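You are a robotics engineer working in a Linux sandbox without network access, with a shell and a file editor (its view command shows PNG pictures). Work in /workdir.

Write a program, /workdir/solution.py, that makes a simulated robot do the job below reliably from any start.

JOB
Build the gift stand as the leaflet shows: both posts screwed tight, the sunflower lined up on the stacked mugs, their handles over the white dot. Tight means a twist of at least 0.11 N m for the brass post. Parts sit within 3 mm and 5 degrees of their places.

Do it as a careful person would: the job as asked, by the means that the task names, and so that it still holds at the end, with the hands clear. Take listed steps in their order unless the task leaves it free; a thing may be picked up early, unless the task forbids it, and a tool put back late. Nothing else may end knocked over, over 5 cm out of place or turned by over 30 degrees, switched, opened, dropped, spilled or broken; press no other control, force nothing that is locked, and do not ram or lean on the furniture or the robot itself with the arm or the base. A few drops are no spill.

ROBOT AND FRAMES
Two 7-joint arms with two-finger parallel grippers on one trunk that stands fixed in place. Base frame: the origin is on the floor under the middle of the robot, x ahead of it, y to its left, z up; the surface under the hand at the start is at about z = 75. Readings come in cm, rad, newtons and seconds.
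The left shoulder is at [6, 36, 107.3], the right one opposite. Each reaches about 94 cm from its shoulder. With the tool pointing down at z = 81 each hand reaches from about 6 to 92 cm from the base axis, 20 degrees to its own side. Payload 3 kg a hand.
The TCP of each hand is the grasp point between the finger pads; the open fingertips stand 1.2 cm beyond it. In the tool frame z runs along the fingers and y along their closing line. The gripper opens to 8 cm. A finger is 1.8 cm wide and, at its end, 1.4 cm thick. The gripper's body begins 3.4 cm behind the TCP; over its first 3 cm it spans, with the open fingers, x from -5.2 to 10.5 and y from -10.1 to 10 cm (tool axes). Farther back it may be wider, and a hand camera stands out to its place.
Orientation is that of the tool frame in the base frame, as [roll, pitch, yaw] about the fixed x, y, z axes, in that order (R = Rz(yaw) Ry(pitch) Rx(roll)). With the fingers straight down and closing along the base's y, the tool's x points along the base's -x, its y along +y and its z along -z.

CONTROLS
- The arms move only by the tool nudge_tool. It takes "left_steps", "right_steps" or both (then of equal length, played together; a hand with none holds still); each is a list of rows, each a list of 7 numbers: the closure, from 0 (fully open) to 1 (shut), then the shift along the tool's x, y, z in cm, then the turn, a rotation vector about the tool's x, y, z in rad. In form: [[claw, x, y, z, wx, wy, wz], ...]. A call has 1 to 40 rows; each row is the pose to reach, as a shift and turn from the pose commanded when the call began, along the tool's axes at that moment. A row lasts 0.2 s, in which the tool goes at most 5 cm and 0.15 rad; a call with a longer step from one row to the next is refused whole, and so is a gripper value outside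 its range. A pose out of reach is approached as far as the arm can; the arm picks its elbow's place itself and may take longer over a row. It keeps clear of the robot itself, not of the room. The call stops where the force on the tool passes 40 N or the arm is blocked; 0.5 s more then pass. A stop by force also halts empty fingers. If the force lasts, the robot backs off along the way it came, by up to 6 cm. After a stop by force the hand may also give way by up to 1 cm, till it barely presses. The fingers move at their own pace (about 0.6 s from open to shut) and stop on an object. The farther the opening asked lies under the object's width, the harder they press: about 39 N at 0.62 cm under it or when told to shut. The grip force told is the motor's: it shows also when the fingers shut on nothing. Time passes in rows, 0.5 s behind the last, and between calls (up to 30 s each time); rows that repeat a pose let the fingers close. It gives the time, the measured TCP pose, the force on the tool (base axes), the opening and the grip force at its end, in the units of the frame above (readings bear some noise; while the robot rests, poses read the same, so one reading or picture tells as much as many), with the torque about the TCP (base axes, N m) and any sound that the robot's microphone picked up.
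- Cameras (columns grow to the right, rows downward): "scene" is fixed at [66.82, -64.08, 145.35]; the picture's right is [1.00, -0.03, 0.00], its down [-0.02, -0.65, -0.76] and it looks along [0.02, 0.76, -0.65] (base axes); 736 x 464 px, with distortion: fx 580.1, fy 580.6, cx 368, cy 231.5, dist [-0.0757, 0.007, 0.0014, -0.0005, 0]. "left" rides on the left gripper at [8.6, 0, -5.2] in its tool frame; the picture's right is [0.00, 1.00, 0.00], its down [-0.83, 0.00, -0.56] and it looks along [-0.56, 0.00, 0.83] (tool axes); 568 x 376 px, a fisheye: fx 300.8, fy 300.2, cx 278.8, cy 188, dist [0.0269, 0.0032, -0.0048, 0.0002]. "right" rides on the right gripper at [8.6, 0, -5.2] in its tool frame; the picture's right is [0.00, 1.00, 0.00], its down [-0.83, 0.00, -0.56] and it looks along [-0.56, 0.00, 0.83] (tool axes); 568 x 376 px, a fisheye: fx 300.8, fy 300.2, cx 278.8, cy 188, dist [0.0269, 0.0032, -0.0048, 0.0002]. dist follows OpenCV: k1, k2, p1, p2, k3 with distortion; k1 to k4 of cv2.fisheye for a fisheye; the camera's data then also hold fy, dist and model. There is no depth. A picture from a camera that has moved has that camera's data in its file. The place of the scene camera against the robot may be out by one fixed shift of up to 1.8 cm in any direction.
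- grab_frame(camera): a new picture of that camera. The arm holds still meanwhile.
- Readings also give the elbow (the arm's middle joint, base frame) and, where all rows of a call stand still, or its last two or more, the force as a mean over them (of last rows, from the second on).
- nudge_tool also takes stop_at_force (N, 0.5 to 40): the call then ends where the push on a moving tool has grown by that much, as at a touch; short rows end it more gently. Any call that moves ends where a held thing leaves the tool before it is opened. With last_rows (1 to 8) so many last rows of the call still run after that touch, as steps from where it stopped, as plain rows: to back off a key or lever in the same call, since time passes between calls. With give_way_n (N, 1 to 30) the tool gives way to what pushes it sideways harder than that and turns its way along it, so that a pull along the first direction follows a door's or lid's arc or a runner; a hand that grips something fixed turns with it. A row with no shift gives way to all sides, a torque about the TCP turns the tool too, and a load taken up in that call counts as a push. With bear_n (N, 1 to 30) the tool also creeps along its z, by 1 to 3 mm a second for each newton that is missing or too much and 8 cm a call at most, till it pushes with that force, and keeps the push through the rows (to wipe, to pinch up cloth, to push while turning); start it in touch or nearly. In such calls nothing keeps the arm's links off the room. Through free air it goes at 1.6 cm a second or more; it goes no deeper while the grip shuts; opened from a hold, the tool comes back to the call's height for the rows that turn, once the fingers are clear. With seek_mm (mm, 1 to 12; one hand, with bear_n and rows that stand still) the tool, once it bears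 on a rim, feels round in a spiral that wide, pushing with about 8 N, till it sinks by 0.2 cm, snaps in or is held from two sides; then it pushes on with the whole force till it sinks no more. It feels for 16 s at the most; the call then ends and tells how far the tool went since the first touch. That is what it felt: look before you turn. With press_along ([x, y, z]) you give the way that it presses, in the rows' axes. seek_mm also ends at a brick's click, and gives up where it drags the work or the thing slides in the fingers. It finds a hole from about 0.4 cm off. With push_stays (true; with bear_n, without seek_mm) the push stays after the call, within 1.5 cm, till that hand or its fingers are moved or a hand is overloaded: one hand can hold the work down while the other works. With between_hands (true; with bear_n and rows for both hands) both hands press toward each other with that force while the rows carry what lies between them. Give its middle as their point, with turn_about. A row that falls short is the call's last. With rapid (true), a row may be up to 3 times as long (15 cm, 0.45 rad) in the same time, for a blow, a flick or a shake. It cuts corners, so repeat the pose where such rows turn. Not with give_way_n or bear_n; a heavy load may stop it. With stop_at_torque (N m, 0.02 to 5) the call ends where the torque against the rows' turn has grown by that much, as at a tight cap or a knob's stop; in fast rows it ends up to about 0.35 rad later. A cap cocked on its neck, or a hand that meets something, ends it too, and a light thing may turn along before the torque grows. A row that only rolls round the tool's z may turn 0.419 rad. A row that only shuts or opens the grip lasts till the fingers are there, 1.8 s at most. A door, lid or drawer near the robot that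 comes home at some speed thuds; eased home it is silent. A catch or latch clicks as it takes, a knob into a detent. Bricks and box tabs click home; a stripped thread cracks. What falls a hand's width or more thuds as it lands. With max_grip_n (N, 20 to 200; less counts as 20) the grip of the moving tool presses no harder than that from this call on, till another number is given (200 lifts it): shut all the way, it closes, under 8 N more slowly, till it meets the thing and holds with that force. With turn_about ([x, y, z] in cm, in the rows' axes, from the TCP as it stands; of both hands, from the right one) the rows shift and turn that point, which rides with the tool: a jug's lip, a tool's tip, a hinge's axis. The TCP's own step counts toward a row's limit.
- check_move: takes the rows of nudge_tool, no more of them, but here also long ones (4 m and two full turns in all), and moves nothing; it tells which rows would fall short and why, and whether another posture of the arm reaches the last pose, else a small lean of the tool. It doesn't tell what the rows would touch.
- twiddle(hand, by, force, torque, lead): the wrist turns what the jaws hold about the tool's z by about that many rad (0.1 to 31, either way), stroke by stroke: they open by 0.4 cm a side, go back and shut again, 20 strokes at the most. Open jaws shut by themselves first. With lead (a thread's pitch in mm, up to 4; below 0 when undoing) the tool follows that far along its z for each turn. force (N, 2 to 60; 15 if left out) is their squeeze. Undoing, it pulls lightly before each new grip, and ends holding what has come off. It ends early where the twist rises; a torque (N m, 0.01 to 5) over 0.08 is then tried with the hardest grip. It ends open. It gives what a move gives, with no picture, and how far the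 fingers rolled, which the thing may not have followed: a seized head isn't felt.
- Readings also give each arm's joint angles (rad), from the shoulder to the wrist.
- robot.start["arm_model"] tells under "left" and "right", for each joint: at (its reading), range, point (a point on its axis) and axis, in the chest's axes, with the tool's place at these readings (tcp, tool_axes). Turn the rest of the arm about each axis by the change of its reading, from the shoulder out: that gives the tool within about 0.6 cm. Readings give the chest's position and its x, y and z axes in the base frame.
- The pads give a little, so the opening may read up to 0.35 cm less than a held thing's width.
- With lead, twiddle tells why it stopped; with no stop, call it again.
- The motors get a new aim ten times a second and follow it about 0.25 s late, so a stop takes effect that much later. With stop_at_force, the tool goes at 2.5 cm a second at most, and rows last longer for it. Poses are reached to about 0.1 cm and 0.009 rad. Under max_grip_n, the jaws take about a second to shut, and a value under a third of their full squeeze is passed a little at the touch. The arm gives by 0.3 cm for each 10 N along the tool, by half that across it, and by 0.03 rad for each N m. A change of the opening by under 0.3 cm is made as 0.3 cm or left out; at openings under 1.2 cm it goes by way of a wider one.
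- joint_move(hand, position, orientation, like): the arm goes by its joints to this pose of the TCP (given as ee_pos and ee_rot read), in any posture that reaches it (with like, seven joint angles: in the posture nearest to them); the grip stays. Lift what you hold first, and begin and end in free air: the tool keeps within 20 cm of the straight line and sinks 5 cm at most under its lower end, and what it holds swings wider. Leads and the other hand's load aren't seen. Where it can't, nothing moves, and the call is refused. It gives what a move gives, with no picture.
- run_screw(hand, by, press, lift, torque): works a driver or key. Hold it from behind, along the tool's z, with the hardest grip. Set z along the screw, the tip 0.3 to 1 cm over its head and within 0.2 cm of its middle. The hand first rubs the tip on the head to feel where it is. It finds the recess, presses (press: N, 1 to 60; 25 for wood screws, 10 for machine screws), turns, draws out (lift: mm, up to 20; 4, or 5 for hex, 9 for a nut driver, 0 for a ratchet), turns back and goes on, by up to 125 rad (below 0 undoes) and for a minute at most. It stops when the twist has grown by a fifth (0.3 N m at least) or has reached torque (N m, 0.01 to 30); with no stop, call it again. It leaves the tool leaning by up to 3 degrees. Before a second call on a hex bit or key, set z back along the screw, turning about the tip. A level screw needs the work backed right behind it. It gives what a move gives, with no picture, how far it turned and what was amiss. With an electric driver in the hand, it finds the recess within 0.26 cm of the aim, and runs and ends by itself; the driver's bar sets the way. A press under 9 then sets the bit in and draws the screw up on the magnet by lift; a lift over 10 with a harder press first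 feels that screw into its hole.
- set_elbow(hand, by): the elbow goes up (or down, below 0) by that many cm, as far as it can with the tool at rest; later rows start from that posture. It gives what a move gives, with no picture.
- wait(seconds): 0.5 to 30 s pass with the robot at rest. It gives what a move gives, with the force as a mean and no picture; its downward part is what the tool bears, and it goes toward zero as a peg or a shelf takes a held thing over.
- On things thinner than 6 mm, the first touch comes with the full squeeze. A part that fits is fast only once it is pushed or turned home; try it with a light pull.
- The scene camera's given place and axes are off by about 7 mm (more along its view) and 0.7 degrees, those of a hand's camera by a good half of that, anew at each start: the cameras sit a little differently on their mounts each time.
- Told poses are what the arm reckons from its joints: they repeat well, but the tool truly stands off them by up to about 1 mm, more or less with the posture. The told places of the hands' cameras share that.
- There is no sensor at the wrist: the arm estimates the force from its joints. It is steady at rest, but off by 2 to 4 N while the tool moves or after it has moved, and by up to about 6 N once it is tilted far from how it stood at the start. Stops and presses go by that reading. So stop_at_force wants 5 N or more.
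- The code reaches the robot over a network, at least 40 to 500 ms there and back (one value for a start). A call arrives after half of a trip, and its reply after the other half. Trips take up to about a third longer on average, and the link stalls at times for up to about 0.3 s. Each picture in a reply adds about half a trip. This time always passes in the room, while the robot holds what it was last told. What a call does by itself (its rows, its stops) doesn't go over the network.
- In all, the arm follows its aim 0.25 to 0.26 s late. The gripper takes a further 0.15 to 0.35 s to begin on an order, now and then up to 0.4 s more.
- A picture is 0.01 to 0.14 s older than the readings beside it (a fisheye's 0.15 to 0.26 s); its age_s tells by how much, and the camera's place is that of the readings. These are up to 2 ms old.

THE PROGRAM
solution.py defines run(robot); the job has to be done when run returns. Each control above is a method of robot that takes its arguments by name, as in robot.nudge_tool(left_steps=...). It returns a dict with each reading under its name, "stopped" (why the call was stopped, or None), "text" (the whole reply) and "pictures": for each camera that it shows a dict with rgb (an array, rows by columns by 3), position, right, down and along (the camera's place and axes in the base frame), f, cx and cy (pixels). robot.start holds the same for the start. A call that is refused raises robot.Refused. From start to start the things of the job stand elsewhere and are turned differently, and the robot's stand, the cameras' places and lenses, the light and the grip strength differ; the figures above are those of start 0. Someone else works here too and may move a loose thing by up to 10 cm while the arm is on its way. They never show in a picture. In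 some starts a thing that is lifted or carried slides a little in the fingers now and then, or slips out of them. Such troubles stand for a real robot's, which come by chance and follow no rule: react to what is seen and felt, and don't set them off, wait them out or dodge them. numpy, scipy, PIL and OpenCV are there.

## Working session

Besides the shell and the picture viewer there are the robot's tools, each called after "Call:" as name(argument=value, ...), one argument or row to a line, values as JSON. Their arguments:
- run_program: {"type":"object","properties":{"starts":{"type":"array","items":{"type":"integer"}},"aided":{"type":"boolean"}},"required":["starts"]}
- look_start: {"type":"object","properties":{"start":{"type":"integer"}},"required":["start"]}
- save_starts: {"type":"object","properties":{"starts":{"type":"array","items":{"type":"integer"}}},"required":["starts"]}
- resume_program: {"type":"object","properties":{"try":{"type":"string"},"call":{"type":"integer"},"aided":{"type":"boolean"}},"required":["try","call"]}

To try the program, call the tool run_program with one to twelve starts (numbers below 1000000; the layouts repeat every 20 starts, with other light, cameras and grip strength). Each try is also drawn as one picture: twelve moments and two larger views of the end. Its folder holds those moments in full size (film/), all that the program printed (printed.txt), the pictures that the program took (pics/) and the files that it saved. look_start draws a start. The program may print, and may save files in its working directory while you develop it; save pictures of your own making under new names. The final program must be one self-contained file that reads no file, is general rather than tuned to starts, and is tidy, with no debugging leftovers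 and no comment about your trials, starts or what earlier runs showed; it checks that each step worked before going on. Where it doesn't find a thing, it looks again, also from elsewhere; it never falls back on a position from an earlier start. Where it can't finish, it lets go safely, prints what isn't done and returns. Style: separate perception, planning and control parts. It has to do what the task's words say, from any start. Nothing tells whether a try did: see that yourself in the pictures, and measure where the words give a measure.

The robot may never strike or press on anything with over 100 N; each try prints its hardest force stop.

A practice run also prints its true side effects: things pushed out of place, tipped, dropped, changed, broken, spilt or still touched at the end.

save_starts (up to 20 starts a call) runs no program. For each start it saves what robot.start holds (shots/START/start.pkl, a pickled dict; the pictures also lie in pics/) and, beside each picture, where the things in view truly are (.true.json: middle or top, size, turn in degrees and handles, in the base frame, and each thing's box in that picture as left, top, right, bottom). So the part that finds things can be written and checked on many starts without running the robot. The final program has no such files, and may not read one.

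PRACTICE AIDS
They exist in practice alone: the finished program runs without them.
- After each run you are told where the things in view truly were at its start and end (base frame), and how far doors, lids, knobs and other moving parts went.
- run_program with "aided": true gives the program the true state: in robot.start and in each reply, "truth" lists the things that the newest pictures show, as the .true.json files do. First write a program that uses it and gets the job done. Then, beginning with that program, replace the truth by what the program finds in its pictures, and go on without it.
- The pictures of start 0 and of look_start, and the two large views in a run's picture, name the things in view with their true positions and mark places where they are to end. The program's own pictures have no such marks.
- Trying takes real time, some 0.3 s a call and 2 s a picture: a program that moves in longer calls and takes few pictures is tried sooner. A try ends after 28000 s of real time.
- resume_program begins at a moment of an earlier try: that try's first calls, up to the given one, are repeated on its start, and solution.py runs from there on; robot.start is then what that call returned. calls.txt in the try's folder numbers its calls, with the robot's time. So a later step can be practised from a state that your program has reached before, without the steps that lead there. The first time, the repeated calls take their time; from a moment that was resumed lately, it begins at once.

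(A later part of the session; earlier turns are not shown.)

```bash
cd /workdir; cat src/i_job.py
```

```text
# ======================================================================================
# The job
# ======================================================================================

PLACE_SLACK, TURN_SLACK = 0.3, 4.3 * DEG
FAIR_SCORE, WORTHWHILE = 1.25, 0.3
PATIENCE, MOST_SEARCHES, MOST_SEATINGS, LEAST_BELIEF = 8, 4, 4, 0.4
DITHER = [(0, 0), (0, 0), (0, 1), (0, -1), (1, 0), (-1, 0), (1, 1), (-1, -1), (1, -1), (-1, 1), (0, 2), (0, -2)]


def is_off(part, place):
    angle = tilt_of(part.frame) if part.shape is POST else gap(part.frame, place.frame)[1]
    return np.linalg.norm(part.centre - place.centre) > PLACE_SLACK or angle > TURN_SLACK


class Job:
    """things is what is known to be on the table; placed gives the place of each part that is on the stand."""

    def __init__(self, robot):
        self.robot, self.mount = robot, Offset()
        self.hands = {arm: Hand(robot, arm) for arm in ARMS}
        self.things, self.placed, self.area = {}, {}, None
        self.tried, self.lost, self.loose_post, self.seatings = [], [], None, collections.Counter()

    @property
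    def base(self):
        return self.things["base"]

    @property
    def table(self):
        """The table's height or, until that is known, a height that is well above the things on it."""
        return self.base.position[2] - BASE_HEIGHT if self.things else TABLE_GUESS[2] + 22

    def room(self, without=None, moved=(), more=()):
        """The room without one thing, with some parts as if they were moved, and with more things."""
        things = {**self.things, **{part.name: part for part in moved}}
        return Room(self.table, [*(things[name] for name in things if not without or name != without.name), *more])

    def partner(self, hand):
        return next(other for other in self.hands.values() if other is not hand)

    def go(self, hand, goal):
        """Brings a hand to a pose; if its posture is in the way or turns out twisted, by way of its parking."""
        room = self.room(hand.load, more=self.partner(hand).parts())
        if not hand.travel(goal, room) or hand.twisted():
            aside = parking(hand.arm, hand.aim)
            if hand.travel(aside, room) or hand.twisted():
                hand.untwist(aside)
            if not hand.travel(goal, room):
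                raise Mishap(f"the {hand.arm.side} arm has no clear way")

    def park(self, hand):
        goal = parking(hand.arm, hand.aim)
        if gap(hand.aim, goal)[0] > 1:
            self.go(hand, goal)

    def lead(self, hand, goal):
        """Brings a hand to a pose, once the other one is out of its way."""
        self.park(self.partner(hand))
        self.go(hand, goal)

    # Looking

    def look(self, hand=None):
        """A view from a hand's camera, once the hand rests, or from the fixed camera."""
        if hand:
            hand.rest()
        camera = hand.arm.side if hand else "scene"
        picture = self.robot.grab_frame(camera=camera)["pictures"][camera]
        arms = [part for other in self.hands.values() for part in other.parts()]
        return View(picture, hand and hand.frame, (hand or self).mount, arms, self.things)

    def inspect(self, hands, carrier):
        """Views from some hands, None being the fixed camera; a carrier is refitted to them."""
        views = [self.look(hand) for hand in hands]
        if carrier and track_carrier(views, carrier) < 0.25:
            raise Mishap(f"the {carrier.name} does not show")
        return views

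    def watch(self, hand, access):
        """Brings the other hand to where it sees a hand's load and its place from the side; gives it if it could."""
        watcher, load = self.partner(hand), hand.load
        tool = access.frame @ inverse(load.local)
        room = self.room(more=[*hand.parts(), *hand.parts(tool), *hand.parts(shifted(tool, access.retreat))])
        blockers = [*hand.parts(), *(thing for thing in self.things.values() if thing is not load)]
        points = surface_of([load, load.at(access.frame)])[::5]
        for goal in itertools.islice(vantages(watcher.arm, room, blockers, points, tool[:3, 1]), 4):
            with contextlib.suppress(Mishap):
                self.go(watcher, goal)
                watcher.grip(FULL_OPENING)
                return watcher

    def overview(self, centre):
        """Views from those lookouts around a centre that the hands get to, and lastly from the fixed camera."""
        views = []
        for arm, hand in self.hands.items():
            for eye, *turn in SURVEYS[arm.side]:
                with contextlib.suppress(Mishap):
                    self.lead(hand, lookout(arm, centre + eye, *turn))
                    hand.grip(FULL_OPENING)
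                    views.append(self.look(hand))
            self.park(hand)
        return [*views, self.look()]

    def survey(self):
        """Finds the base, looks over the table around it from both hands, and finds the kit in those views."""
        views = [self.look(hand) for hand in (*self.hands.values(), None)]
        for _ in range(3):
            *views, fixed = self.overview(find_base(views).position)
            if len(views) >= 6 and (base := calibrate(views)):
                break
            views.append(fixed)
        else:
            raise Mishap("the base was not found")
        self.things["base"] = base
        find_kit(views, self.things)
        calibrate_fixed(fixed)
        self.area = self.room().area()

    def search(self, attempt):
        """Looks for what is missing or has been disturbed, from other places and more widely with each attempt."""
        views = self.overview(self.base.position + 4 * Z + 4 * heading(2.4 * (attempt + 1)))
        for name in ("base", *RACKS):
            if name in self.things:
                track_carrier(views, self.things[name])
        known = [part for name, part in self.things.items()
                 if name in PARTS and not (part.shape is POST and name in self.placed)]
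        for part in [*self.lost, *(part for part in known if belief(views, part) < LEAST_BELIEF)]:
            if find_part(views, part, min(18 + 8 * attempt, 34)):
                self.things[part.name] = part
                if part.name in self.placed and is_off(part, self.place_of(part)):
                    del self.placed[part.name]
        self.lost = [part for part in self.lost if part.name not in self.things]
        if not self.lost:
            find_kit(views, self.things)
        if missing := [name for name in PARTS if name not in self.things]:
            raise Mishap(f"the {missing[0]} was not found")

    # Handling one part

    def locate(self, hand, part):
        """Refits a part that a hand is about to grasp; a post on its stud goes by the stand alone."""
        views = self.inspect([hand], part.carrier)
        if part is not self.loose_post:
            if (track_seated(views, part, part.frame) if part.carrier else track_resting(views, part)) < LEAST_BELIEF:
                raise Mishap(f"the {part.name} is not where it was", lost=part)

    def approach(self, part, access):
        """Brings the open fingers around a part; gives the hand."""
        hand, planned = self.hands[access.arm], access.frame
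        self.tried.append((access.arm, access.grasp))
        hand.grip(access.grasp.opening)
        self.lead(hand, shifted(access.tool, access.retreat))
        part.frame = planned
        self.locate(hand, part)
        distance, angle = gap(part.frame, planned)
        if distance > 1.0 or angle > 0.2:
            self.tried.clear()
            raise Mishap(f"the {part.name} lies otherwise than planned")
        access.site.part.frame = part.frame @ inverse(access.held)
        hand.slide(shifted(access.tool, access.retreat), 1.0)
        hand.slide(access.tool, force=8.0)
        if gap(hand.frame, access.tool)[0] > 0.4:
            hand.slide(shifted(access.tool, access.retreat))
            raise Mishap(f"the fingers met something on their way to the {part.name}")
        if access.grasp.low and not hand.stopped:
            hand.slide(shifted(hand.aim, -0.6 * Z), 0.06, TOUCH_FORCE)
        return hand

    def replan(self, hand, access):
        """An access that suits the way in which the part really lies in the fingers."""
        held = replace(access.grasp, tool=inverse(hand.load.local))
        distance, angle = gap(held.tool, access.grasp.tool)
        if distance > 0.4 or angle > 0.06:
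            access = access.site.access_as_held(hand.arm, held)
        if not access:
            raise Mishap(f"the {hand.load.name} has slid too far in the fingers")
        return access

    def insert(self, hand, access):
        """Lowers the held part into its seat, watched from two sides; gives the watcher and the access as used."""
        part, seat, hover, watcher = hand.load, access.site.seat, access.site.lift * Z, None

        def tool(shift):
            return shifted(access.frame, shift) @ inverse(part.local)

        def astray():
            distance, angle = gap(hand.aim, tool(hover))
            return distance > 0.7 or angle > 0.06

        for offset in DITHER:
            if astray():
                self.lead(hand, tool(hover))
                watcher = self.watch(hand, access)
            if track_held(self.inspect([hand, watcher], access.site.part.carrier), part) < 0.3:
                raise Mishap(f"the {part.name} does not show in the fingers")
            access = self.replan(hand, access)
            if not astray():
                if hand.lower(tool([*np.multiply(offset, seat.play), 0]), seat):
                    return watcher, access
                hand.slide(tool(hover), 0.4, 2 * TOUCH_FORCE)
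        raise Mishap(f"the {part.name} does not go into its seat")

    def put(self, hand, access):
        """Seats the held part and lets go of it; tells whether it is then seen to sit there."""
        part, site = hand.load, access.site
        watcher, access = self.insert(hand, access)
        if site.seat.sway:
            lean = (access.frame @ inverse(access.alike))[:3, 2] - site.part.frame[:3, 2]
            hand.slide(shifted(hand.aim, site.seat.sway * unit(lean)))
        hand.release(access.grasp.release, access.retreat)
        part.frame = part.frame @ inverse(access.alike)
        part.ride(site.part.carrier)
        views = self.inspect([hand, watcher], part.carrier)
        seated = part.at(shifted(site.part.frame, site.seat.rest * Z))
        if track_seated(views, part, seated.frame) < LEAST_BELIEF:
            raise Mishap(f"the {part.name} did not stay where it was put", lost=part)
        return not is_off(part, seated)

    def put_back(self, hand, access):
        """Puts the held part where it was taken from or, failing that, sets it down there by feel."""
        part = hand.load
        try:
            track_held([self.look(hand), self.look()], part)
            self.put(hand, self.replan(hand, access))
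        except Mishap:
            if not hand.load:
                raise
            self.lead(hand, shifted(access.tool, (access.site.lift + SLIDE_ROOM) * Z))
            hand.set_down(self.table)
            raise Mishap(f"the {part.name} had to be set down", lost=part) from None

    def carry(self, part, way):
        """Takes a part and puts it; tells whether it sits well. If that fails, puts it back."""
        hand, grasp = self.approach(part, way.pick), way.pick.grasp
        hand.grip(0.0)
        if abs(hand.width - grasp.width + 0.1) > 0.35:
            hand.release(grasp.opening, way.pick.retreat)
            raise Mishap(f"the fingers did not get hold of the {part.name}", lost=None if part.carrier else part)
        hand.take(part, grasp)
        try:
            if not hand.slide(shifted(hand.aim, way.pick.site.lift * Z), force=15.0):
                raise Mishap(f"the {part.name} did not come free")
            sits = self.put(hand, way.put)
        except Mishap:
            if hand.load:
                self.put_back(hand, way.pick)
            raise
        self.tried.clear()
        return sits

    def screw(self, post):
        """Runs a post down its thread, and strokes on until the fingers slip on it with more twist than is asked."""
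        arc = stroke_of(Site(self.room(post), post, grasps=SCREW_GRASPS, doubted=self.tried, lift=0.1))
        if not arc:
            raise Mishap(f"no arm can turn the {post.name}")
        hand = self.approach(post, arc[0])
        path = [turned(hand.aim, -Z * STROKE_STEP * index, apply(post.frame, POST_HOLD))
                for index in range(2 * len(arc) - 1)]
        while len(path) > 5 and not hand.reaches(path):
            path = path[:-2]
        try:
            tight = hand.tighten(path, arc[0].grasp)
        finally:
            hand.release(arc[0].grasp.opening, min(arc, key=lambda way: gap(way.tool, hand.frame)[1]).retreat)
        if not tight:
            raise Mishap(f"the {post.name} did not get tight")
        post.local, self.loose_post = self.placed[post.name], None
        self.tried.clear()
        self.inspect([hand], self.base)

    def draw_out(self, bar):
        """Drags a bar that no grasp gets at to where one does; tells whether there was a way to."""
        drag = drag_of(self.room(bar), bar, self.area)
        if drag:
            hand = self.hands[drag.arm]
            hand.grip(0.0)
            self.lead(hand, shifted(drag.tool, STAND_OFF * Z))
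            hand.drag(drag)
            bar.frame = shifted(bar.frame, drag.shift)
            if track_resting([self.look(hand), self.look()], bar) < LEAST_BELIEF:
                raise Mishap("the bar did not follow the fingers", lost=bar)
        return drag is not None

    # The leaflet's steps

    def place_of(self, part):
        return Thing(part.name, part.shape, self.placed[part.name], self.things[step_of(part.name).carrier])

    def places(self, step):
        """A step's places that are not yet done, each as a part in it."""
        like, taken = self.things[step.names[0]], [self.placed[name] for name in step.names if name in self.placed]
        return [Thing(like.name, like.shape, place, self.things[step.carrier])
                for place in step.places if not any(place is other for other in taken)]

    def source(self, part, moved=()):
        return Site(self.room(part, moved), part, doubted=self.tried)

    def target(self, part, place, moved=()):
        return Site(self.room(part, moved), place, HANDLING[part.shape].seat, HANDLING[part.shape].leeway)

    def moves(self, parts, places, moved=()):
        """For each of the places, the best move of each of some like parts to it."""
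        sources = {part: self.source(part, moved) for part in parts}
        targets = [self.target(parts[0], place, moved) for place in places]
        return [[Move(part, source, target, next(transfers(source, target), None)) for part, source in sources.items()]
                for target in targets]

    def next_move(self, parts, places):
        """The best move to the hardest place or, of the last two, the first of the best pair of moves."""
        def pair_score(move):
            last = self.moves([part for part in parts if part is not move.part],
                              [place for place in places if place.local is not move.target.part.local],
                              [move.part.at(move.target.part.frame)])[0][0]
            return joint_score(move.score, last.score), move.score

        table = self.moves(parts, places)
        if len(parts) == 2:
            return max(itertools.chain(*table), key=lambda move: (move.way is not None, *pair_score(move)))
        return min((max(row, key=lambda move: move.score) for row in table), key=lambda move: move.score)

    def stray_move(self, part, parts, places):
        """The best move of a part that has left its rack, to a place that no other one of some parts is in."""
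        places = [place for place in places
                  if all(np.linalg.norm(place.centre - other.centre) > 1.5 for other in parts if other is not part)]
        if tilt_of(part.frame) > 0.3:
            moves = rescues(self.room(part), part, places, self.tried)
        else:
            moves = itertools.chain(*self.moves([part], places))
        return max(moves, key=lambda move: move.score)

    def stage(self, part, source, target, score):
        """Moves a part to a spot from where it goes to the target with a clearly better score, if there is one."""
        way = stopover(source, target, self.area)
        if way and way.score > score + WORTHWHILE:
            self.carry(part, way)
            return True

    def make_way(self, step):
        """Moves to a stopover each later part that would be hard to get at once a step's parts are on the stand."""
        coming = [self.things[name].at(place.frame) for name, place in zip(step.names, self.places(step))]
        for later in STEPS[STEPS.index(step) + 1:]:
            part = self.things[later.names[0]]
            if part.shape in (MUG, BAR) and (score := self.source(part, coming).best()) < FAIR_SCORE:
                if (source := self.source(part)).best() > score + WORTHWHILE:
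                    self.stage(part, source, self.target(part, self.places(later)[0], coming), score)

    def advance(self, move):
        """Brings a part to its place or, where it is hard to get there, nearer to that."""
        part, place = move.part, move.target.part.local
        if move.score < FAIR_SCORE and part.shape in (MUG, BAR):
            if self.stage(part, move.source, move.target, move.score):
                return
        if not move.way:
            if part.shape is BAR and self.draw_out(part):
                return
            raise Mishap(f"no grasp brings the {part.name} to its place")
        sits = self.carry(part, move.way)
        self.seatings[part.name] += 1
        if (sits or self.seatings[part.name] >= MOST_SEATINGS) and not move.way.pick.grasp.low:
            self.placed[part.name] = place
            if not sits:
                print(f"The {part.name} may sit a little off its place.")
            if part.shape is POST:
                self.loose_post, part.local = part, shifted(place, move.target.seat.rest * Z)

    def work_on(self, step):
        if self.loose_post:
            self.screw(self.loose_post)
            return
        parts = [self.things[name] for name in step.names if name not in self.placed]
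        if len(parts) == len(step.names):
            self.make_way(step)
        racks = [self.things[name] for name in RACKS]
        strays = [part for part in parts if part.shape in LOW_HOLDS and part.carrier not in racks]
        if strays:
            self.advance(self.stray_move(strays[0], parts, self.places(step)))
        else:
            self.advance(self.next_move(parts, self.places(step)))

    def undone(self):
        return [name for name in PARTS if name not in self.placed or self.things[name] is self.loose_post]

    def note_loss(self, part):
        """Takes a part off the known things, and lifts the hand that had it."""
        self.lost.append(self.things.pop(part.name))
        hand = min(self.hands.values(), key=lambda hand: np.linalg.norm(hand.frame[:3, 3] - part.centre))
        hand.slide(shifted(hand.aim, 6 * Z), force=10.0)

    def build(self):
        """Works on the first step that is not done, again and again, till all are done or one is given up."""
        rounds, mishaps, searches = collections.Counter(), collections.Counter(), 0
        while undone := self.undone():
            step = step_of(undone[0])
            rounds[step] += 1
            if rounds[step] > 3 * PATIENCE:
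                raise Mishap(f"the {undone[0]} gets no nearer to its place")
            try:
                if any(name not in self.things for name in PARTS):
                    searches += 1
                    self.search(searches - 1)
                else:
                    searches = 0
                    self.work_on(step)
            except Mishap as mishap:
                mishaps[step] += 1
                laden = any(hand.load for hand in self.hands.values())
                if laden or mishaps[step] > PATIENCE or searches >= MOST_SEARCHES:
                    raise
                if mishap.lost:
                    self.note_loss(mishap.lost)

    def finish(self):
        """Sets down what is still held, and takes the hands away."""
        for hand in self.hands.values():
            if hand.load:
                hand.set_down(self.table)
        for hand in self.hands.values():
            self.park(hand)


def run(robot):
    job = Job(robot)
    for stages in ((job.survey, job.build), (job.finish,)):
        try:
            for stage in stages:
                stage()
        except (Mishap, robot.Refused) as trouble:
            print(f"Stopped: {trouble}.")
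    print(f"Not done: {', '.join(job.undone())}." if job.undone() else "The gift stand is built.")
```

```bash
cd /workdir; cat src/g_plan.py
```

```text
# ======================================================================================
# Planning: grasps, and transfers of a part from one place to another
# ======================================================================================

PAD_MIDDLE = 0.25
STAND_OFF, LEAST_LIFT, HOVER = 5.0, 3.0, 1.0 + SLIDE_ROOM
POST_HOLD = (0, 0, 18.3)
LEAST_CLEARANCE, AMPLE_CLEARANCE, CLEARANCE_WORTH = 0.1, 0.7, 1.5
HOPELESS = -9.0
IN_PLACE = ((pose(), 0.0),)


@dataclass(eq=False)
class Grasp:
    """The tool's pose in a part's frame, the part's width there, and the openings before and after.

    For a low grasp the fingertips feel their way on down to what the part lies on.
    """
    tool: np.ndarray
    width: float
    opening: float
    release: float
    merit: float
    low: bool = False


def grasp(point, azimuth, pitch, camera_up, widths, merit):
    axes = tool_axes(azimuth * DEG, pitch * DEG, camera_up)
    return Grasp(pose(point - PAD_MIDDLE * axes[:, 2], axes), *widths, merit)


def post_grasp(pitch, camera_up):
    return grasp(POST_HOLD, 0, pitch, camera_up, (2.1, 4.5, 3.4), -0.01 * abs(pitch - 25) - 0.2 * camera_up)


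def mug_grasps():
    """Grasps across the body and, for a mug at the end of the reach, short ones and ones over the handle."""
    for side in (0, 180):
        for azimuth in range(side - 60, side + 61, 10):
            for pitch in (0, 15, 30, 42, 52):
                yield grasp((0, 0, 3.9), azimuth, pitch, True, (5.5, 8.0, 7.0), -0.01 * abs(pitch - 35))
            for pitch in (10, 20, 30):
                yield grasp((0, 0, 3.9), azimuth, pitch, False, (5.5, 8.0, 7.0), -0.3 - 0.01 * abs(pitch - 15))
            for pitch in (45, 52, 60):
                yield grasp(4.1 * Z - 0.55 * heading(azimuth * DEG), azimuth, pitch, True, (5.5, 8.0, 7.0), -0.6)
        for azimuth, pitch in itertools.product((80, 90, 100), (45, 52, 60)):
            yield grasp((0.9, 0, 3.3), side + azimuth, pitch, True, (7.25, 8.0, 8.0), -0.7)


def coaster_grasps():
    """Grasps by the faces at the near corner, and from above by the edges."""
    for (x, z), pitch in itertools.product(((-2.0, 6.35), (-2.8, 6.35), (-2.9, 6.8)), (20, 25, 35, 45, 55)):
        yield grasp((x, 0, z), 0, pitch, True, (0.5, 1.4, 1.3), -0.01 * abs(pitch - 40) - 0.5 * (z - 6.35))
    for azimuth, pitch in itertools.product((-90, 90), (0, 10, 20, 30, 40)):
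        yield grasp((0, 0, 5.9), azimuth, pitch, False, (7.0, 8.0, 7.8), -0.01 * abs(pitch - 10))


def bar_grasps():
    """Grasps across the bar anywhere along it, also with the fingers barely open for a tight spot."""
    for y, (tips, opening) in itertools.product(np.arange(-11, 11.1, 0.5), ((0.2, 4.0), (0.3, 2.9))):
        for pitch, camera_up in [*((up, True) for up in (0, 15, 30, 40)), *((down, False) for down in (0, 10, 20))]:
            height = tips + (FINGER_TIP - PAD_MIDDLE) * np.cos(pitch * DEG) + 0.9 * np.sin(pitch * DEG)
            merit = 0.2 * (opening - 4) - 0.02 * abs(y) - (0.004 if camera_up else 0.01) * pitch
            yield grasp((0, y, height), -90, pitch, camera_up, (2.4, opening, opening), merit)


def spoon_grasps():
    """Grasps by the bowl's faces, at pitches that leave the handle in the camera's sight."""
    for pitch, camera_up in ((22, True), (32, True), (15, False), (25, False), (35, False)):
        for height in (9.3, 9.6):
            merit = -0.01 * abs(pitch - 25) - 0.2 * camera_up + 0.7 * (9.3 - height)
            yield grasp((-0.25, 0, height), 0, pitch, camera_up, (0.4, 1.8, 1.3), merit)


# For a part that lies: where along it the fingertips may hold it, how far under its middle they stop, the widths.
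LOW_HOLDS = {POST: ((11.5, 10.0, 13.0), 0.55, (0.92, 2.2, 2.2)),
             SPOON: ((5.6, 4.8), 0.15, (0.57, 1.6, 1.3)),
             COASTER: ((4.6, 3.6, 5.6), -0.1, (7.0, 8.0, 7.8))}


def low_grasps(part):
    """Grasps from above for a part that lies, leaning so far that the hand can also hold it upright."""
    heights, depth, widths = LOW_HOLDS[part.shape]
    x, y, _ = -part.frame[2, :3]
    azimuth = np.arctan2(y, 0 if part.shape is COASTER else x)
    for height, pitch, camera_up in itertools.product(heights, (45, 51, 57, 63, 69, 78, 90), (False, True)):
        corner = (FINGER_TIP - PAD_MIDDLE) * np.sin(pitch * DEG) + 0.9 * np.cos(pitch * DEG)
        point, merit = height * Z + (depth - corner) * heading(azimuth), -0.15 * abs(height - heights[0])
        yield replace(grasp(point, azimuth / DEG, pitch, camera_up, widths, merit - 0.3), low=True)


def turns_about_z(count):
    return np.array([upright((0, 0, 0), 2 * np.pi * index / count) for index in range(count)])


@dataclass
class Seat:
    """On its way down a part meets the rim, then comes to rest, at these heights over its place.

    It goes in when it is off by less than the play. It is lowered to the last height, or till it is stopped,
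    and then moved by the sway against the wall toward which it leans.
    """
    rim: float
    rest: float
    play: float
    last: float = -0.5
    sway: float = 0.0


@dataclass
class Handling:
    """How a kind of part is held, which of its poses look alike, and how it is seated on the stand.

    The leeway lists, with their merits, the poses against its place in which it may be let go.
    A coaster is let go leaning a little on a wall: with its foot mid-slot, it leans least whichever way it tips.
    """
    grasps: list
    symmetries: np.ndarray
    seat: Seat
    leeway: tuple = IN_PLACE


TABLE_SEAT = Seat(0.0, 0.0, 0.5)
HANDLING = {
    POST: Handling([post_grasp(pitch, True) for pitch in range(25, 46, 5)], turns_about_z(24),
                   Seat(1.2, 0.4, 0.15, -0.1)),
    MUG: Handling(list(mug_grasps()), turns_about_z(1), Seat(RECESS_DEPTH, 0.0, 0.1)),
    COASTER: Handling(list(coaster_grasps()), turns_about_z(1), Seat(SLOT_DEPTH, 0.0, 0.05, 0.08, 0.13),
                      [(pose(high * Z, rot(X * lean * DEG)), -high) for high in (0, 0.5) for lean in (-1.7, 1.7)]),
    BAR: Handling(list(bar_grasps()), turns_about_z(2), Seat(1.5, 0.0, 0.1),
                  [(pose(rotation=rot(Y * tilt * DEG)), 0.05 * tilt) for tilt in (0, -3, -6)]),
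    SPOON: Handling(list(spoon_grasps()), turns_about_z(1), Seat(7.2, 0.0, 0.18, 0.12))}
# A spoon that is held by its handle is let go while it is only part way in its hole.
RESCUE = {**HANDLING, SPOON: Handling([], turns_about_z(1), Seat(3.8, 0.0, 0.18, 0.0),
                                      [(shifted(turn, 3.4 * Z), -0.5 * abs(turn[0, 1])) for turn in turns_about_z(24)]),
          POST: replace(HANDLING[POST], grasps=[])}
COASTER_TURNS = [turned(flip, Y * n * np.pi / 2, COASTER.centre) for flip in turns_about_z(2) for n in range(4)]
SCREW_GRASPS = [post_grasp(pitch, up) for pitch in (15, 25, 35, 45) for up in (False, True)]


@dataclass
class Access:
    """A way for an arm to get at a part at a site, with the shift from there to the stand-off.

    Against the site, the part is held in the pose held, and settles into the pose alike when it is let go.
    """
    site: object
    arm: Arm
    grasp: Grasp
    held: np.ndarray
    alike: np.ndarray
    retreat: np.ndarray
    score: float

    @property
    def frame(self):
        return self.site.part.frame @ self.held

    @property
    def tool(self):
        return self.frame @ self.grasp.tool


def ease_at(arm, frames, grasps, lift):
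    """For each grasp and frame: the arm's ease at the grasp and with the part lifted."""
    tools = frames[None] @ np.array([one.tool for one in grasps])[:, None]
    return np.minimum(arm.posture(tools).ease, arm.posture(pose(lift * Z) @ tools).ease)


def lift_of(room, part):
    """How far a part must be lifted to be well free of what it stands in or between."""
    return next((height + SLIDE_ROOM for height in np.arange(LEAST_LIFT - SLIDE_ROOM, 9.1, 0.5)
                 if separation(part.at(shifted(part.frame, height * Z)), room.points) > 0.9), LEAST_LIFT)


class Site:
    """Where a part is to be put into a seat, or else taken from, with the ways to get at it by each key (arm, grasp).

    A key counts less for each time that it is among the doubted ones.
    hopes gives the best score that a key can have, as far as is known.
    """

    def __init__(self, room, part, seat=None, leeway=IN_PLACE, grasps=None, doubted=(), lift=None):
        grasps, symmetries = grasps or HANDLING[part.shape].grasps, HANDLING[part.shape].symmetries
        self.room, self.part, self.taking, self.leeway = room, replace(part), seat is None, leeway
        self.lift = lift or (seat.rim + HOVER if seat else lift_of(room, part))
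        self.seat = seat or Seat(self.lift - HOVER, 0.0, 0.12, 0.05)
        offsets, merits = zip(*leeway)
        self.variants = [(offset @ alike, alike) for offset in offsets for alike in symmetries]
        self.frames, merits = part.frame @ np.array(self.variants)[:, 0], np.repeat(merits, len(symmetries))
        self.scores, self.found = {}, {}
        for arm in ARMS:
            for one, ease in zip(grasps, ease_at(arm, self.frames, grasps, self.lift)):
                if ease.max() > 0:
                    doubts = sum(arm is other and np.allclose(one.tool, old.tool, atol=0.1) for other, old in doubted)
                    merit = merits + one.merit - 0.5 * doubts
                    self.scores[arm, one] = np.where(ease > 0, np.sqrt(np.abs(ease)) + merit, HOPELESS)
        self.hopes = {key: scores.max() + CLEARANCE_WORTH for key, scores in self.scores.items()}

    def access(self, key):
        if key not in self.found:
            best, scores = None, self.scores[key]
            for index in np.argsort(-scores):
                if scores[index] > HOPELESS and (best is None or best.score < scores[index] + CLEARANCE_WORTH - 0.1):
                    new = self.examine(*key, index)
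                    best = new if new and (best is None or new.score > best.score) else best
            self.found[key], self.hopes[key] = best, best.score if best else HOPELESS
        return self.found[key]

    def access_as_held(self, arm, one):
        """The best way, if any, to put the part here with a grasp that was not planned."""
        site = Site(self.room, self.part, self.seat, self.leeway, [one])
        return site.access((arm, one)) if (arm, one) in site.scores else None

    def examine(self, arm, one, index):
        frame = self.frames[index]
        tool, opening = frame @ one.tool, one.opening if self.taking else one.release
        if separation(Thing("hand", hand_shape(opening), tool), self.room.points, LEAST_CLEARANCE) < LEAST_CLEARANCE:
            return None
        own = self.part.at(frame).surface()

        def clearance(shifts, opening, least, leaving):
            for there in (shifted(tool, shift) for shift in shifts):
                if least > LEAST_CLEARANCE:
                    least = min(least, self.room.clearance(arm, there, opening))
                    if leaving:
                        apart = separation(arm.parts(there, opening)[0], own, AMPLE_CLEARANCE)
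                        least = least if apart > (opening - one.width) / 2 - 0.05 else min(least, apart)
            return least

        least = clearance([0 * Z], opening, AMPLE_CLEARANCE, True)
        least = clearance(np.outer((0.3, 1), self.lift * Z), one.width, least, False)
        best, retreat = LEAST_CLEARANCE, None
        for way in (-tool[:3, 2], Z, unit(-tool[:3, 2] * (1, 1, 0) + 0.2 * Z)):
            if best < least - 0.03 and arm.posture(shifted(tool, STAND_OFF * way)).ease > 0:
                have = clearance(np.outer((0.8, 2.2, STAND_OFF), way), opening, least, True)
                best, retreat = (have, STAND_OFF * way) if have > best + 0.02 else (best, retreat)
        if retreat is not None:
            score = self.scores[arm, one][index] + CLEARANCE_WORTH * best / AMPLE_CLEARANCE
            return Access(self, arm, one, *self.variants[index], retreat, score)

    def leading(self, count):
        """Some of the best accesses."""
        keys = sorted(self.hopes, key=self.hopes.get, reverse=True)
        return list(itertools.islice(filter(None, map(self.access, keys)), count))

    def best(self):
        """The score of the best access."""
        while self.hopes and (key := max(self.hopes, key=self.hopes.get)) not in self.found:
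            self.access(key)
        return max(self.hopes.values(), default=HOPELESS)


@dataclass
class Transfer:
    pick: Access
    put: Access
    score: float


@dataclass
class Move:
    """A part's move to its place, with the best way to make it if there is any."""
    part: Thing
    source: Site
    target: Site
    way: Transfer

    @property
    def score(self):
        return self.way.score if self.way else HOPELESS


def joint_score(*scores):
    return 0.7 * min(scores) + 0.15 * sum(scores) if min(scores) > HOPELESS else HOPELESS


def transfers(source, target):
    """Yields the ways to carry a part between two sites with one grasp, the best first."""
    def hope(key):
        return joint_score(source.hopes.get(key, HOPELESS), target.hopes[key])

    hopes = {key: hope(key) for key in target.hopes if hope(key) > HOPELESS}
    while hopes:
        key = max(hopes, key=hopes.get)
        expected = hopes.pop(key)
        if source.access(key) and target.access(key):
            if hope(key) > expected - 0.05:
                yield Transfer(source.access(key), target.access(key), hope(key))
            else:
                hopes[key] = hope(key)


def rescues(room, part, places, doubted):
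    """Yields the moves of a part that has fallen over to each of some places, in each of its like poses."""
    handling = RESCUE[part.shape]
    for turn in COASTER_TURNS if part.shape is COASTER else [pose()]:
        lying = part.at(part.frame @ turn)
        grasps = [*handling.grasps, *low_grasps(lying)]
        source = Site(room, lying, grasps=grasps, doubted=doubted)
        for place in places:
            target = Site(room, place, handling.seat, handling.leeway, grasps)
            yield Move(part, source, target, next(transfers(source, target), None))


def depth_in(area, points):
    return min(cv2.pointPolygonTest(area, (float(x), float(y)), True) for x, y, _ in points)


def free_spots(room, part, area):
    """Upright poses of a part on free table within an area, and how roomy each is."""
    low = room.points[room.points[:, 2] < room.table + 10] * (1, 1, 0)
    places = [np.r_[area.mean(0), 0] + shift for shift in lattice(0.7 * np.ptp(area, axis=0), 2.0)]
    spots = [part.at(pose(place + room.table * Z) @ turn)
             for place in places if depth_in(area, [place]) > 1.5 and np.linalg.norm(low - place, axis=1).min() > 2.5
             for turn in turns_about_z(24)[:24 // len(HANDLING[part.shape].symmetries)]]
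    spots = [spot for spot in spots if depth_in(area, apply(spot.frame, part.shape.corners)) > -4]
    space = np.array([separation(spot, room.points, 5) for spot in spots])
    return np.array([spot.frame for spot in spots])[space > 1.3], space[space > 1.3]


def stopover(source, target, area):
    """The best transfer to a free spot in an area of the table, scored with the way on from there to the target."""
    part, symmetries = source.part, HANDLING[source.part.shape].symmetries
    spots, space = free_spots(target.room, part, area)
    frames, ends = (spots[:, None] @ symmetries).reshape(-1, 4, 4), []
    for site in (source, target):
        hope = np.full(len(spots), HOPELESS)
        for end in site.leading(40):
            ease = ease_at(end.arm, frames, [end.grasp], LEAST_LIFT).reshape(len(spots), -1).max(1)
            score = np.minimum(end.score, CLEARANCE_WORTH + ease + end.grasp.merit) + 0.1 * ease
            hope = np.maximum(hope, np.where(ease > 0.2, score, HOPELESS))
        ends.append(hope)
    hopes, best = np.min(ends, 0) + 0.05 * (np.sum(ends, 0) + space), None
    for _ in range(40):
        index = np.argmax(hopes)
        if hopes[index] < -5 or best and best.score > hopes[index] - 0.6:
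            break
        spot = part.at(spots[index])
        alike = np.linalg.norm((spots - spots[index])[:, :2, (0, 3)] * (8, 1), axis=(1, 2)) < 4.5
        hopes[alike], hopes[index] = hopes[alike] - 0.15, HOPELESS
        onward = next(transfers(Site(target.room, spot), target), None)
        there = onward and next(transfers(source, Site(source.room, spot, TABLE_SEAT)), None)
        if there and not (best and best.score > joint_score(there.score, onward.score)):
            best = replace(there, score=joint_score(there.score, onward.score))
    return best


@dataclass
class Drag:
    """Shut fingertips bear on a part at this tool pose, and draw it along by the shift."""
    arm: Arm
    tool: np.ndarray
    shift: np.ndarray


def presses(room, bar, shift):
    """Yields the drags that shift a bar, as (score, drag)."""
    for arm, turn, y, lean in itertools.product(ARMS, turns_about_z(2), range(-10, 11, 2), range(-20, 21, 5)):
        axes = tool_axes(0, lean * DEG)
        tool = bar.frame @ turn @ pose((0, y, 1.2) - FINGER_TIP * axes[:, 2], axes)
        path = [shifted(tool, share * shift) for share in np.linspace(0, 1, 7)]
        path += [shifted(end, height * Z) for end in (path[0], path[-1]) for height in (2, STAND_OFF)]
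        if arm.posture(np.array(path)).ease.min() > 0.3:
            least = min(room.clearance(arm, there, 0.0) for there in path)
            lead = np.dot(tool[:3, 3] - bar.position, unit(shift))
            if least > LEAST_CLEARANCE:
                yield min(least, 1.0) + 0.03 * lead - 0.015 * abs(lean), Drag(arm, tool, shift)


def drag_of(room, bar, area):
    """The shortest drag, if there is one, that draws a hemmed-in bar lengthwise to where it is well grasped."""
    for length in sorted(range(-12, 13), key=abs)[1:]:
        there = bar.at(shifted(bar.frame, length * bar.frame[:3, 1]))
        if separation(there, room.points) > -0.1 and depth_in(area, [there.position]) > 3:
            if Site(room, there).best() > 1.5:
                for _, drag in best_first(presses(room, bar, there.position - bar.position)):
                    return drag


def stroke_of(site):
    """The accesses along the best clockwise arc, a multiple of 30 degrees long, on which an arm can turn a post."""
    arcs = [(0, [])]
    for (arm, one), scores in site.scores.items():
        rolls = arm.posture(site.frames @ one.tool).roll
        ways = [site.examine(arm, one, index) if score > HOPELESS else None for index, score in enumerate(scores)]
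        for start, count in itertools.product(range(len(ways)), (3, 5, 7)):
            indices = start - np.arange(count)
            arc, haste = [ways[index] for index in indices], np.abs(np.diff(rolls[indices])).max()
            if all(arc) and haste < 0.65:
                arcs.append((min(way.score for way in arc) + 0.3 * count - haste, arc))
    return best_first(arcs)[0][1]


# ======================================================================================
# Planning: where to look from
# ======================================================================================

CAMERA_DIP, VIEW_CLEARANCE = 56, 4.0

# Where the hands' cameras look over the kit from: the eye's place from the base, azimuth, pitch, camera up.
SURVEYS = {
    "left": [((-20, 8, 29), -15, 0, False), ((-6, 18, 30), -105, 0, False),
             ((-2, 14, 35), -10, 34, True), ((-16, 10, 32), -10, 34, True)],
    "right": [((-24, -24, 29), 30, 0, False), ((-10, -34, 31), 100, 0, False),
              ((-2, -12, 36), 15, 34, True), ((-15, -10, 33), 15, 34, True)]}


def lookout(arm, eye, azimuth, pitch, camera_up):
    """The tool pose that puts the camera at the eye, turned off the azimuth as far as the arm needs."""
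    turns = [tool_axes((azimuth + off) * DEG, pitch * DEG, camera_up) for off in (0, 10, -10, 20, -20, 35, -35)]
    tools = [pose(eye - axes @ CAMERA[:3, 3], axes) for axes in turns]
    return max(tools, key=lambda tool: min(arm.posture(tool).ease, 0.3))


def vantages(arm, room, blockers, points, direction):
    """Yields clear tool poses from which an arm's camera sees some points along a direction, the best first."""
    scored = []
    for azimuth, dip, distance in itertools.product(range(-150, 151, 15), (22, 32, 45, 60), (24, 32, 42)):
        axes = tool_axes(azimuth * DEG, (CAMERA_DIP - dip) * DEG, False)
        sight = axes @ CAMERA[:3, 2]
        eye = points.mean(0) - distance * sight
        tool = pose(eye - axes @ CAMERA[:3, 3], axes)
        if (ease := arm.posture(tool).ease) > 0.25:
            shown = 1 - np.any([thing.hides(eye, points) for thing in blockers], axis=0).mean()
            scored.append((shown + 0.7 * abs(sight @ direction) + 0.3 * min(ease, 0.7) - 0.012 * distance, tool))
    for _, tool in best_first(scored):
        apart = min(separation(part, room.points, VIEW_CLEARANCE) for part in arm.parts(tool, FULL_OPENING))
        if apart >= VIEW_CLEARANCE and room.margins(arm, tool, FULL_OPENING)[1] > TRAVEL_MARGINS[1]:
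            yield tool


def parking(arm, tool):
    """A pose out of the other arm's and the fixed camera's way, with the hand rolled much as it is."""
    roll = np.clip(arm.coordinates(tool)[5], 0, np.pi)
    position = np.array([46, 41 * arm.sign, 106])
    return pose(position, arm.unrolled(position, (0, 0)) @ rot(Z * arm.sign * roll))
```

```bash
cd /workdir; cat src/f_arm.py src/h_control.py
```

```text
# ======================================================================================
# Planning: what the arms reach, and ways that keep clear of things
# ======================================================================================

UPPER_ARM, FOREARM, FOREARM_SKEW = 32.66, 39.28, 12.1 * DEG
FLANGE_BACK, WRIST_OFFSET, LINK_RADIUS = 20.7, 8.8, 6.0
ROLL_MIDDLE, JOINT_TRAVEL, SINGULAR_BEND = 45 * DEG, 164 * DEG, -0.25
TRAVEL_MARGINS, MARGIN_SLOPES = np.array([1.5, 6.0]), np.array([0.1, 0.4])
SLIDE_ROOM = 2.0


@dataclass
class Posture:
    """An arm's posture with the elbow up. Its ease is 1 well within the arm's limits and 0 at one."""
    flange: np.ndarray
    wrist: np.ndarray
    elbow: np.ndarray
    roll: np.ndarray
    ease: np.ndarray


@dataclass(frozen=True)
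class Arm:
    """Rolls count about the tool's z, toward the side on which the last joint has more travel."""
    side: str
    sign: int

    @property
    def shoulder(self):
        return np.array([6, 36 * self.sign, 107.3])

    def posture(self, tools):
        fingers = tools[..., :3, 2]
        flange, outward = tools[..., :3, 3] - FLANGE_BACK * fingers, 0 * fingers
        for _ in range(4):
            wrist = flange - WRIST_OFFSET * outward
            stretch, ahead = np.linalg.norm(wrist - self.shoulder, axis=-1), unit(wrist - self.shoulder)
            up = unit(Z - ahead[..., 2:] * ahead)
            cosine = (stretch ** 2 + FOREARM ** 2 - UPPER_ARM ** 2) / (2 * stretch * FOREARM)
            rise = np.arccos(np.minimum(cosine, 1))[..., None]
            forearm = ahead * np.cos(rise + FOREARM_SKEW) - up * np.sin(rise + FOREARM_SKEW)
            outward = unit(forearm - dot(forearm, fingers)[..., None] * fingers - SINGULAR_BEND * outward)
        elbow = wrist - FOREARM * (ahead * np.cos(rise) - up * np.sin(rise))
        roll = np.arctan2(dot(outward, tools[..., :3, 1]), -dot(outward, tools[..., :3, 0]))
        roll = wrap(self.sign * roll - ROLL_MIDDLE)
        bend = np.arctan2(dot(forearm, outward), dot(forearm, fingers)) - SINGULAR_BEND
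        swivel = np.arccos(np.clip(dot(np.cross(outward, fingers), np.cross(up, ahead)), -1, 1))
        wrist_room = bend * np.sin(np.minimum(JOINT_TRAVEL - swivel, np.pi / 2))
        ease = np.minimum.reduce([(UPPER_ARM + FOREARM - stretch) / 2.5, (JOINT_TRAVEL - np.abs(roll)) / 0.4,
                                  (wrist_room - 0.3) / 0.5, np.ones_like(bend)])
        return Posture(flange, wrist, elbow, roll + ROLL_MIDDLE, ease)

    def parts(self, tool, opening):
        """The hand and the links behind it, as things."""
        posture = self.posture(tool)
        links = [(posture.flange, posture.wrist), (posture.wrist, posture.elbow)]
        return [Thing("arm", hand_shape(round(opening, 1)), tool),
                *(Thing("arm", shape, pose(start, rot(swing(Z, end - start))))
                  for shape, (start, end) in zip(LINKS, links))]

    def unrolled(self, position, lean):
        azimuth = np.arctan2(*(position - self.shoulder)[1::-1])
        return rot([*lean, 0]) @ rot(Z * azimuth) @ TOOL_DOWN

    def coordinates(self, tool):
        """Position, lean and roll: straight lines in these keep the last joint within its travel."""
        lean = swing(-Z, tool[:3, 2])[:2]
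        roll = self.sign * yaw_of(self.unrolled(tool[:3, 3], lean).T @ tool[:3, :3])
        joint = self.posture(tool).roll
        return np.r_[tool[:3, 3], lean, joint + wrap(roll - joint)]

    def leg(self, start, end, step, turn):
        """Poses from one (left out) to another, no further apart than a step and a turn."""
        first, last = self.coordinates(start), self.coordinates(end)
        count = max(1, int(np.ceil(gap(start, end)[0] / step)))
        while True:
            poses = [pose(at[:3], self.unrolled(at[:3], at[3:5]) @ rot(Z * self.sign * at[5]))
                     for at in np.linspace(first, last, count + 1)]
            widest = max(gap(a, b)[1] for a, b in zip(poses, poses[1:]))
            if widest <= turn:
                return poses[1:]
            count = int(count * widest / turn) + 1


ARMS = [Arm("left", 1), Arm("right", -1)]
LINKS = [Shape([rod(2 * LINK_RADIUS - 1, -4, WRIST_OFFSET + 4)]), Shape([rod(2 * LINK_RADIUS, -4, FOREARM)])]


class Room:
    """The table's height and the things on it that the arms must keep clear of."""

    def __init__(self, table, things):
        self.table, self.points = table, surface_of(things)

    def area(self):
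        """The polygon that the things' feet span, which is surely table."""
        return cv2.convexHull(np.float32(self.points[self.points[:, 2] < self.table + 1, :2]))[:, 0]

    def margins(self, arm, tool, opening, load=None):
        """How far an arm and its load, should that slide down, are from the things, and how high over the table."""
        parts = arm.parts(tool, opening)
        if load:
            parts += [load.at(shifted(tool @ load.local, -sag * Z)) for sag in (0, SLIDE_ROOM)]
        height = min(apply(part.frame, part.shape.corners)[:, 2].min() for part in parts) - self.table
        return np.array([min(separation(part, self.points) for part in parts), height])

    def clearance(self, arm, tool, opening):
        return min(self.margins(arm, tool, opening) * (1, 4))


def detours(arm, tool):
    back = unit((arm.shoulder - tool[:3, 3]) * (1, 1, 0))
    return [shifted(tool, back * far + Z * high) for far in (0, 7, 15) for high in (0, 4, 9, 15, 22)]


def routes(room, arm, start, end, opening, load=None):
    """Yields lists of waypoints from one tool pose to another, the shortest clear one first."""
    ends = [(tool, room.margins(arm, tool, opening, load)) for tool in (start, end)]
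    nodes = detours(arm, start) + detours(arm, end)
    last = len(nodes) // 2

    def passable(tool, share):
        need = np.min([TRAVEL_MARGINS, *(have - 0.25 + MARGIN_SLOPES * gap(tool, at)[0] for at, have in ends)], 0)
        return (arm.posture(tool).ease > -0.25
                and np.all(room.margins(arm, tool, opening, load) > np.minimum(need, share * need)))

    @lru_cache(None)
    def clear(first, second, share):
        return first == second or all(passable(tool, share)
                                      for tool in arm.leg(nodes[first], nodes[second], 1.5, 0.12)[::-1])

    def length(chain):
        return sum(gap(nodes[a], nodes[b])[0] + (a != b) for a, b in zip(chain, chain[1:]))

    chains = sorted(((0, out, back, last) for out in range(last) for back in range(last, len(nodes))), key=length)
    for share in (1.0, 0.4):
        for _, out, back, _ in chains:
            if clear(0, out, share) and clear(back, last, share) and clear(out, back, share):
                yield [nodes[index] for index in dict.fromkeys((out, back, last)) if index]


# ======================================================================================
# Control: one hand
# ======================================================================================

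MOST_ROWS, WIDEST_TURN = 40, 2.0
TRAVEL_STEP, TRAVEL_TURN = 3.0, 0.12
TOUCH_FORCE = 6.0
LEAST_PLAY = 0.08
STROKE_STEP, THREAD_TURNS, TIGHT_TWIST = 7.5 * DEG, 4, 0.13
GIVE = 0.02


class Mishap(Exception):
    """A step went wrong in a way that looking again and trying again may put right."""

    def __init__(self, what, lost=None):
        super().__init__(what)
        self.lost = lost


class Hand:
    """Moves an arm by tool poses in the base frame, and keeps its latest readings.

    aim is the commanded pose, frame the measured one, and load the part that it holds.
    """

    def __init__(self, robot, arm):
        self.robot, self.arm, self.mount = robot, arm, Offset()
        self.load, self.load_width, self.opening = None, 0.0, FULL_OPENING
        self.read(robot.start)
        self.aim = self.frame

    def read(self, reply):
        position, angles, self.force, self.torque, self.width, self.joints, self.elbow = (
            reply[f"{self.arm.side}_{name}"]
            for name in ("ee_pos", "ee_rot", "force", "wrist_torque", "grip_width", "joint angles", "elbow"))
        self.frame = pose(position, Rotation.from_euler("xyz", angles).as_matrix())
        self.stopped = reply.get("stopped")

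    def parts(self, tool=None):
        return self.arm.parts(self.frame if tool is None else tool, self.width)

    def rows(self, poses, openings):
        """The poses as rows for the robot, with turns that grow on past half a revolution."""
        rows, turn = [], np.zeros(3)
        for step, opening in zip(inverse(self.aim) @ np.array(poses), openings):
            short = rotvec_of(step)
            turn = min(short, short - 2 * np.pi * unit(short), key=lambda other: np.linalg.norm(other - turn))
            rows.append([1 - opening / FULL_OPENING, *step[:3, 3].tolist(), *turn.tolist()])
        return {f"{self.arm.side}_steps": rows}

    def play(self, poses, openings=None, **options):
        """Goes through the poses; tells whether the last one was reached without a stop."""
        openings = openings or [self.opening] * len(poses)
        while poses:
            chunk = list(itertools.takewhile(lambda tool: gap(self.aim, tool)[1] < WIDEST_TURN, poses[:MOST_ROWS]))
            poses, widths, openings = poses[len(chunk):], openings[:len(chunk)], openings[len(chunk):]
            self.read(self.robot.nudge_tool(**self.rows(chunk, widths), **options))
            self.aim = self.reached([self.aim, *chunk]) if self.stopped else chunk[-1]
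            self.opening = widths[-1]
            self.check_load()
            distance, angle = gap(self.aim, self.frame)
            if distance > 0.6 or angle > 0.05:
                self.aim = self.frame
                return False
            if self.stopped:
                return False
        return True

    def check_load(self):
        if self.load and (self.width < self.load_width / 2 or "left the tool" in (self.stopped or "")):
            part = self.load
            self.unload()
            raise Mishap(f"the {part.name} slipped out of the fingers", lost=part)

    def take(self, part, grasp):
        """Notes a part as held by a grasp, with the fingers having centred it along their closing line."""
        miss = inverse(part.frame @ grasp.tool) @ self.frame
        held = grasp.tool @ pose(miss[:3, 3] * (1, 0, 1), rot(rotvec_of(miss) * Y))
        self.load, self.load_width, part.carrier, part.local = part, self.width, self, inverse(held)

    def unload(self):
        if self.load:
            self.load.ride(None)
        self.load = None

    def reached(self, path):
        """The pose on a path that is nearest to the measured one, which is what a stop leaves commanded."""
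        poses = [between(a, b, share) for a, b in zip(path, path[1:]) for share in np.linspace(0, 1, 11)]
        return min(poses, key=lambda tool: np.dot(gap(tool, self.frame), (1, 10)))

    def rest(self):
        """Lets the arm come to rest, and brings the aim toward the pose that is then measured."""
        self.read(self.robot.wait(seconds=0.8))
        self.aim = between(self.aim, self.frame, 0.3)
        self.check_load()

    def grip(self, opening):
        if opening != self.opening:
            self.play([self.aim], [opening])

    def release(self, opening, retreat):
        self.unload()
        self.grip(opening)
        self.slide(shifted(self.aim, retreat), force=10.0)

    def wrench(self):
        """The level force on the tool and the torque about the vertical, at rest."""
        self.read(self.robot.wait(seconds=0.5))
        return np.r_[self.force[:2], self.torque[2]]

    def bear(self, poses, force, **options):
        """Goes through poses while bearing down with a force."""
        self.play(poses, bear_n=force, press_along=(-Z @ self.aim[:3, :3]).tolist(), **options)
        self.aim = self.frame

    def slide(self, goal, step=0.5, force=None):
        """Goes straight to a pose, or until the push has grown by a force; tells whether it got there."""
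        distance, angle = gap(self.aim, goal)
        count = int(max(distance / step, angle / (0.1 * min(step, 1)))) + 1
        poses = [between(self.aim, goal, share) for share in np.linspace(0, 1, count + 1)[1:]]
        return self.play(poses, **({"stop_at_force": force} if force else {}))

    def lower(self, goal, seat):
        """Lowers the load into a seat, whose heights count from a tool pose; tells whether it went in."""
        def seated():
            return self.frame[2, 3] - goal[2, 3] < seat.rest + 0.22

        heights = [seat.rim + 0.4]
        while heights[-1] > seat.last:
            sliding = seat.rest + 0.6 < heights[-1] < seat.rim - 0.4
            heights.append(max(heights[-1] - (0.3 if sliding else 0.1), seat.last))
        path = [shifted(goal, height * Z) for height in heights]
        if self.slide(path[0], 0.4, TOUCH_FORCE) and self.play(path[1:], stop_at_force=TOUCH_FORCE):
            return True
        if not self.stopped:
            raise Mishap(f"the {self.arm.side} arm does not reach down to the seat")
        if not seated() and seat.play < LEAST_PLAY and self.frame[2, 3] < path[0][2, 3]:
            self.bear([self.aim] * 2, 8.0, seek_mm=2)
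        return seated()

    def set_down(self, table):
        height = apply(self.load.frame, self.load.shape.corners)[:, 2].min() - table
        self.slide(shifted(self.aim, -height * Z), 0.4, TOUCH_FORCE)
        self.release(min(self.width + 1, FULL_OPENING), STAND_OFF * Z)

    def drag(self, drag):
        """Bears with the shut fingertips on a thing, draws it along, and rises off it."""
        self.slide(shifted(drag.tool, 0.5 * Z), 0.5, TOUCH_FORCE)
        self.slide(shifted(drag.tool, -0.5 * Z), 0.1, TOUCH_FORCE)
        shares = np.linspace(0, 1, min(MOST_ROWS, int(np.linalg.norm(drag.shift) / 0.25)))
        self.bear([shifted(self.aim, share * drag.shift) for share in shares], TOUCH_FORCE)
        self.slide(shifted(self.aim, STAND_OFF * Z))

    def stroke(self, path, steps, grasp):
        """Turns a post by some steps of a path and lets go; gives the push and the twist that it bore back."""
        behind = min(range(len(path)), key=lambda index: gap(path[index], self.aim)[1])
        shut = [*path[:steps + 1], path[steps]]
        done = self.play([*path[behind::-1], *shut], [grasp.release] * (behind + 1) + [0.0] * len(shut))
        if not done or abs(self.width - grasp.width) > 0.5:
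            raise Mishap("a stroke on the post went wrong")
        held = self.wrench()
        self.grip(grasp.release)
        return held - self.wrench()

    def tighten(self, path, grasp):
        """Screws in a post by strokes along a path of poses, a stroke step apart; tells whether it got tight.

        The path follows the post's push, so as to stay on its axis. Once the post is home, the fingers slip on it.
        """
        longest, felt = len(path) - 1, 0
        running = [longest] * round(THREAD_TURNS * 2 * np.pi / STROKE_STEP / longest)
        tightening = [max(2, min(longest, 8) - count % 4) for count in range(24)]
        for count, steps in enumerate(running + tightening, 1 - len(running)):
            *push, twist = self.stroke(path, steps, grasp)
            path = [shifted(tool, GIVE * np.r_[push, 0]) for tool in path]
            felt += count > 0 and twist > TIGHT_TWIST
            if felt >= 2 and count >= 3:
                return True
        return False

    def along(self, waypoints):
        legs = zip([self.aim, *waypoints], waypoints)
        return [tool for start, end in legs for tool in (*self.arm.leg(start, end, TRAVEL_STEP, TRAVEL_TURN), end)]

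    def reaches(self, poses):
        rows = self.rows(poses[::-(len(poses) // MOST_ROWS + 1)][::-1], itertools.repeat(self.opening))
        return "fall short" not in self.robot.check_move(**rows)["text"]

    def travel(self, goal, room):
        """Goes to a pose by a way that keeps clear of the room; tells whether there was one."""
        ways = routes(room, self.arm, self.aim, goal, self.width, self.load)
        paths = (self.along(waypoints) for waypoints in itertools.islice(ways, 8))
        path = next(filter(self.reaches, paths), None)
        if path and not self.play(path):
            raise Mishap(f"the {self.arm.side} arm was stopped on its way")
        return path is not None

    def twisted(self):
        """Whether the shoulder or the wrist stands the wrong way round, or the elbow is not where plans expect it."""
        astray = np.linalg.norm(self.elbow - self.arm.posture(self.frame).elbow)
        return abs(self.joints[0]) > 2 or self.joints[5] < SINGULAR_BEND or astray > 24

    def untwist(self, goal):
        """Goes by the joints, through free air, to a pose in which the elbow is up."""
        like = [0.0, 0.0, 0.0, 2.2, 0.0, 1.0, -float(self.arm.posture(goal).roll)]
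        angles = Rotation.from_matrix(goal[:3, :3]).as_euler("xyz").tolist()
        with contextlib.suppress(self.robot.Refused):
            self.read(self.robot.joint_move(
                hand=self.arm.side, position=goal[:3, 3].tolist(), orientation=angles, like=like))
            self.aim = self.frame
            self.check_load()
```

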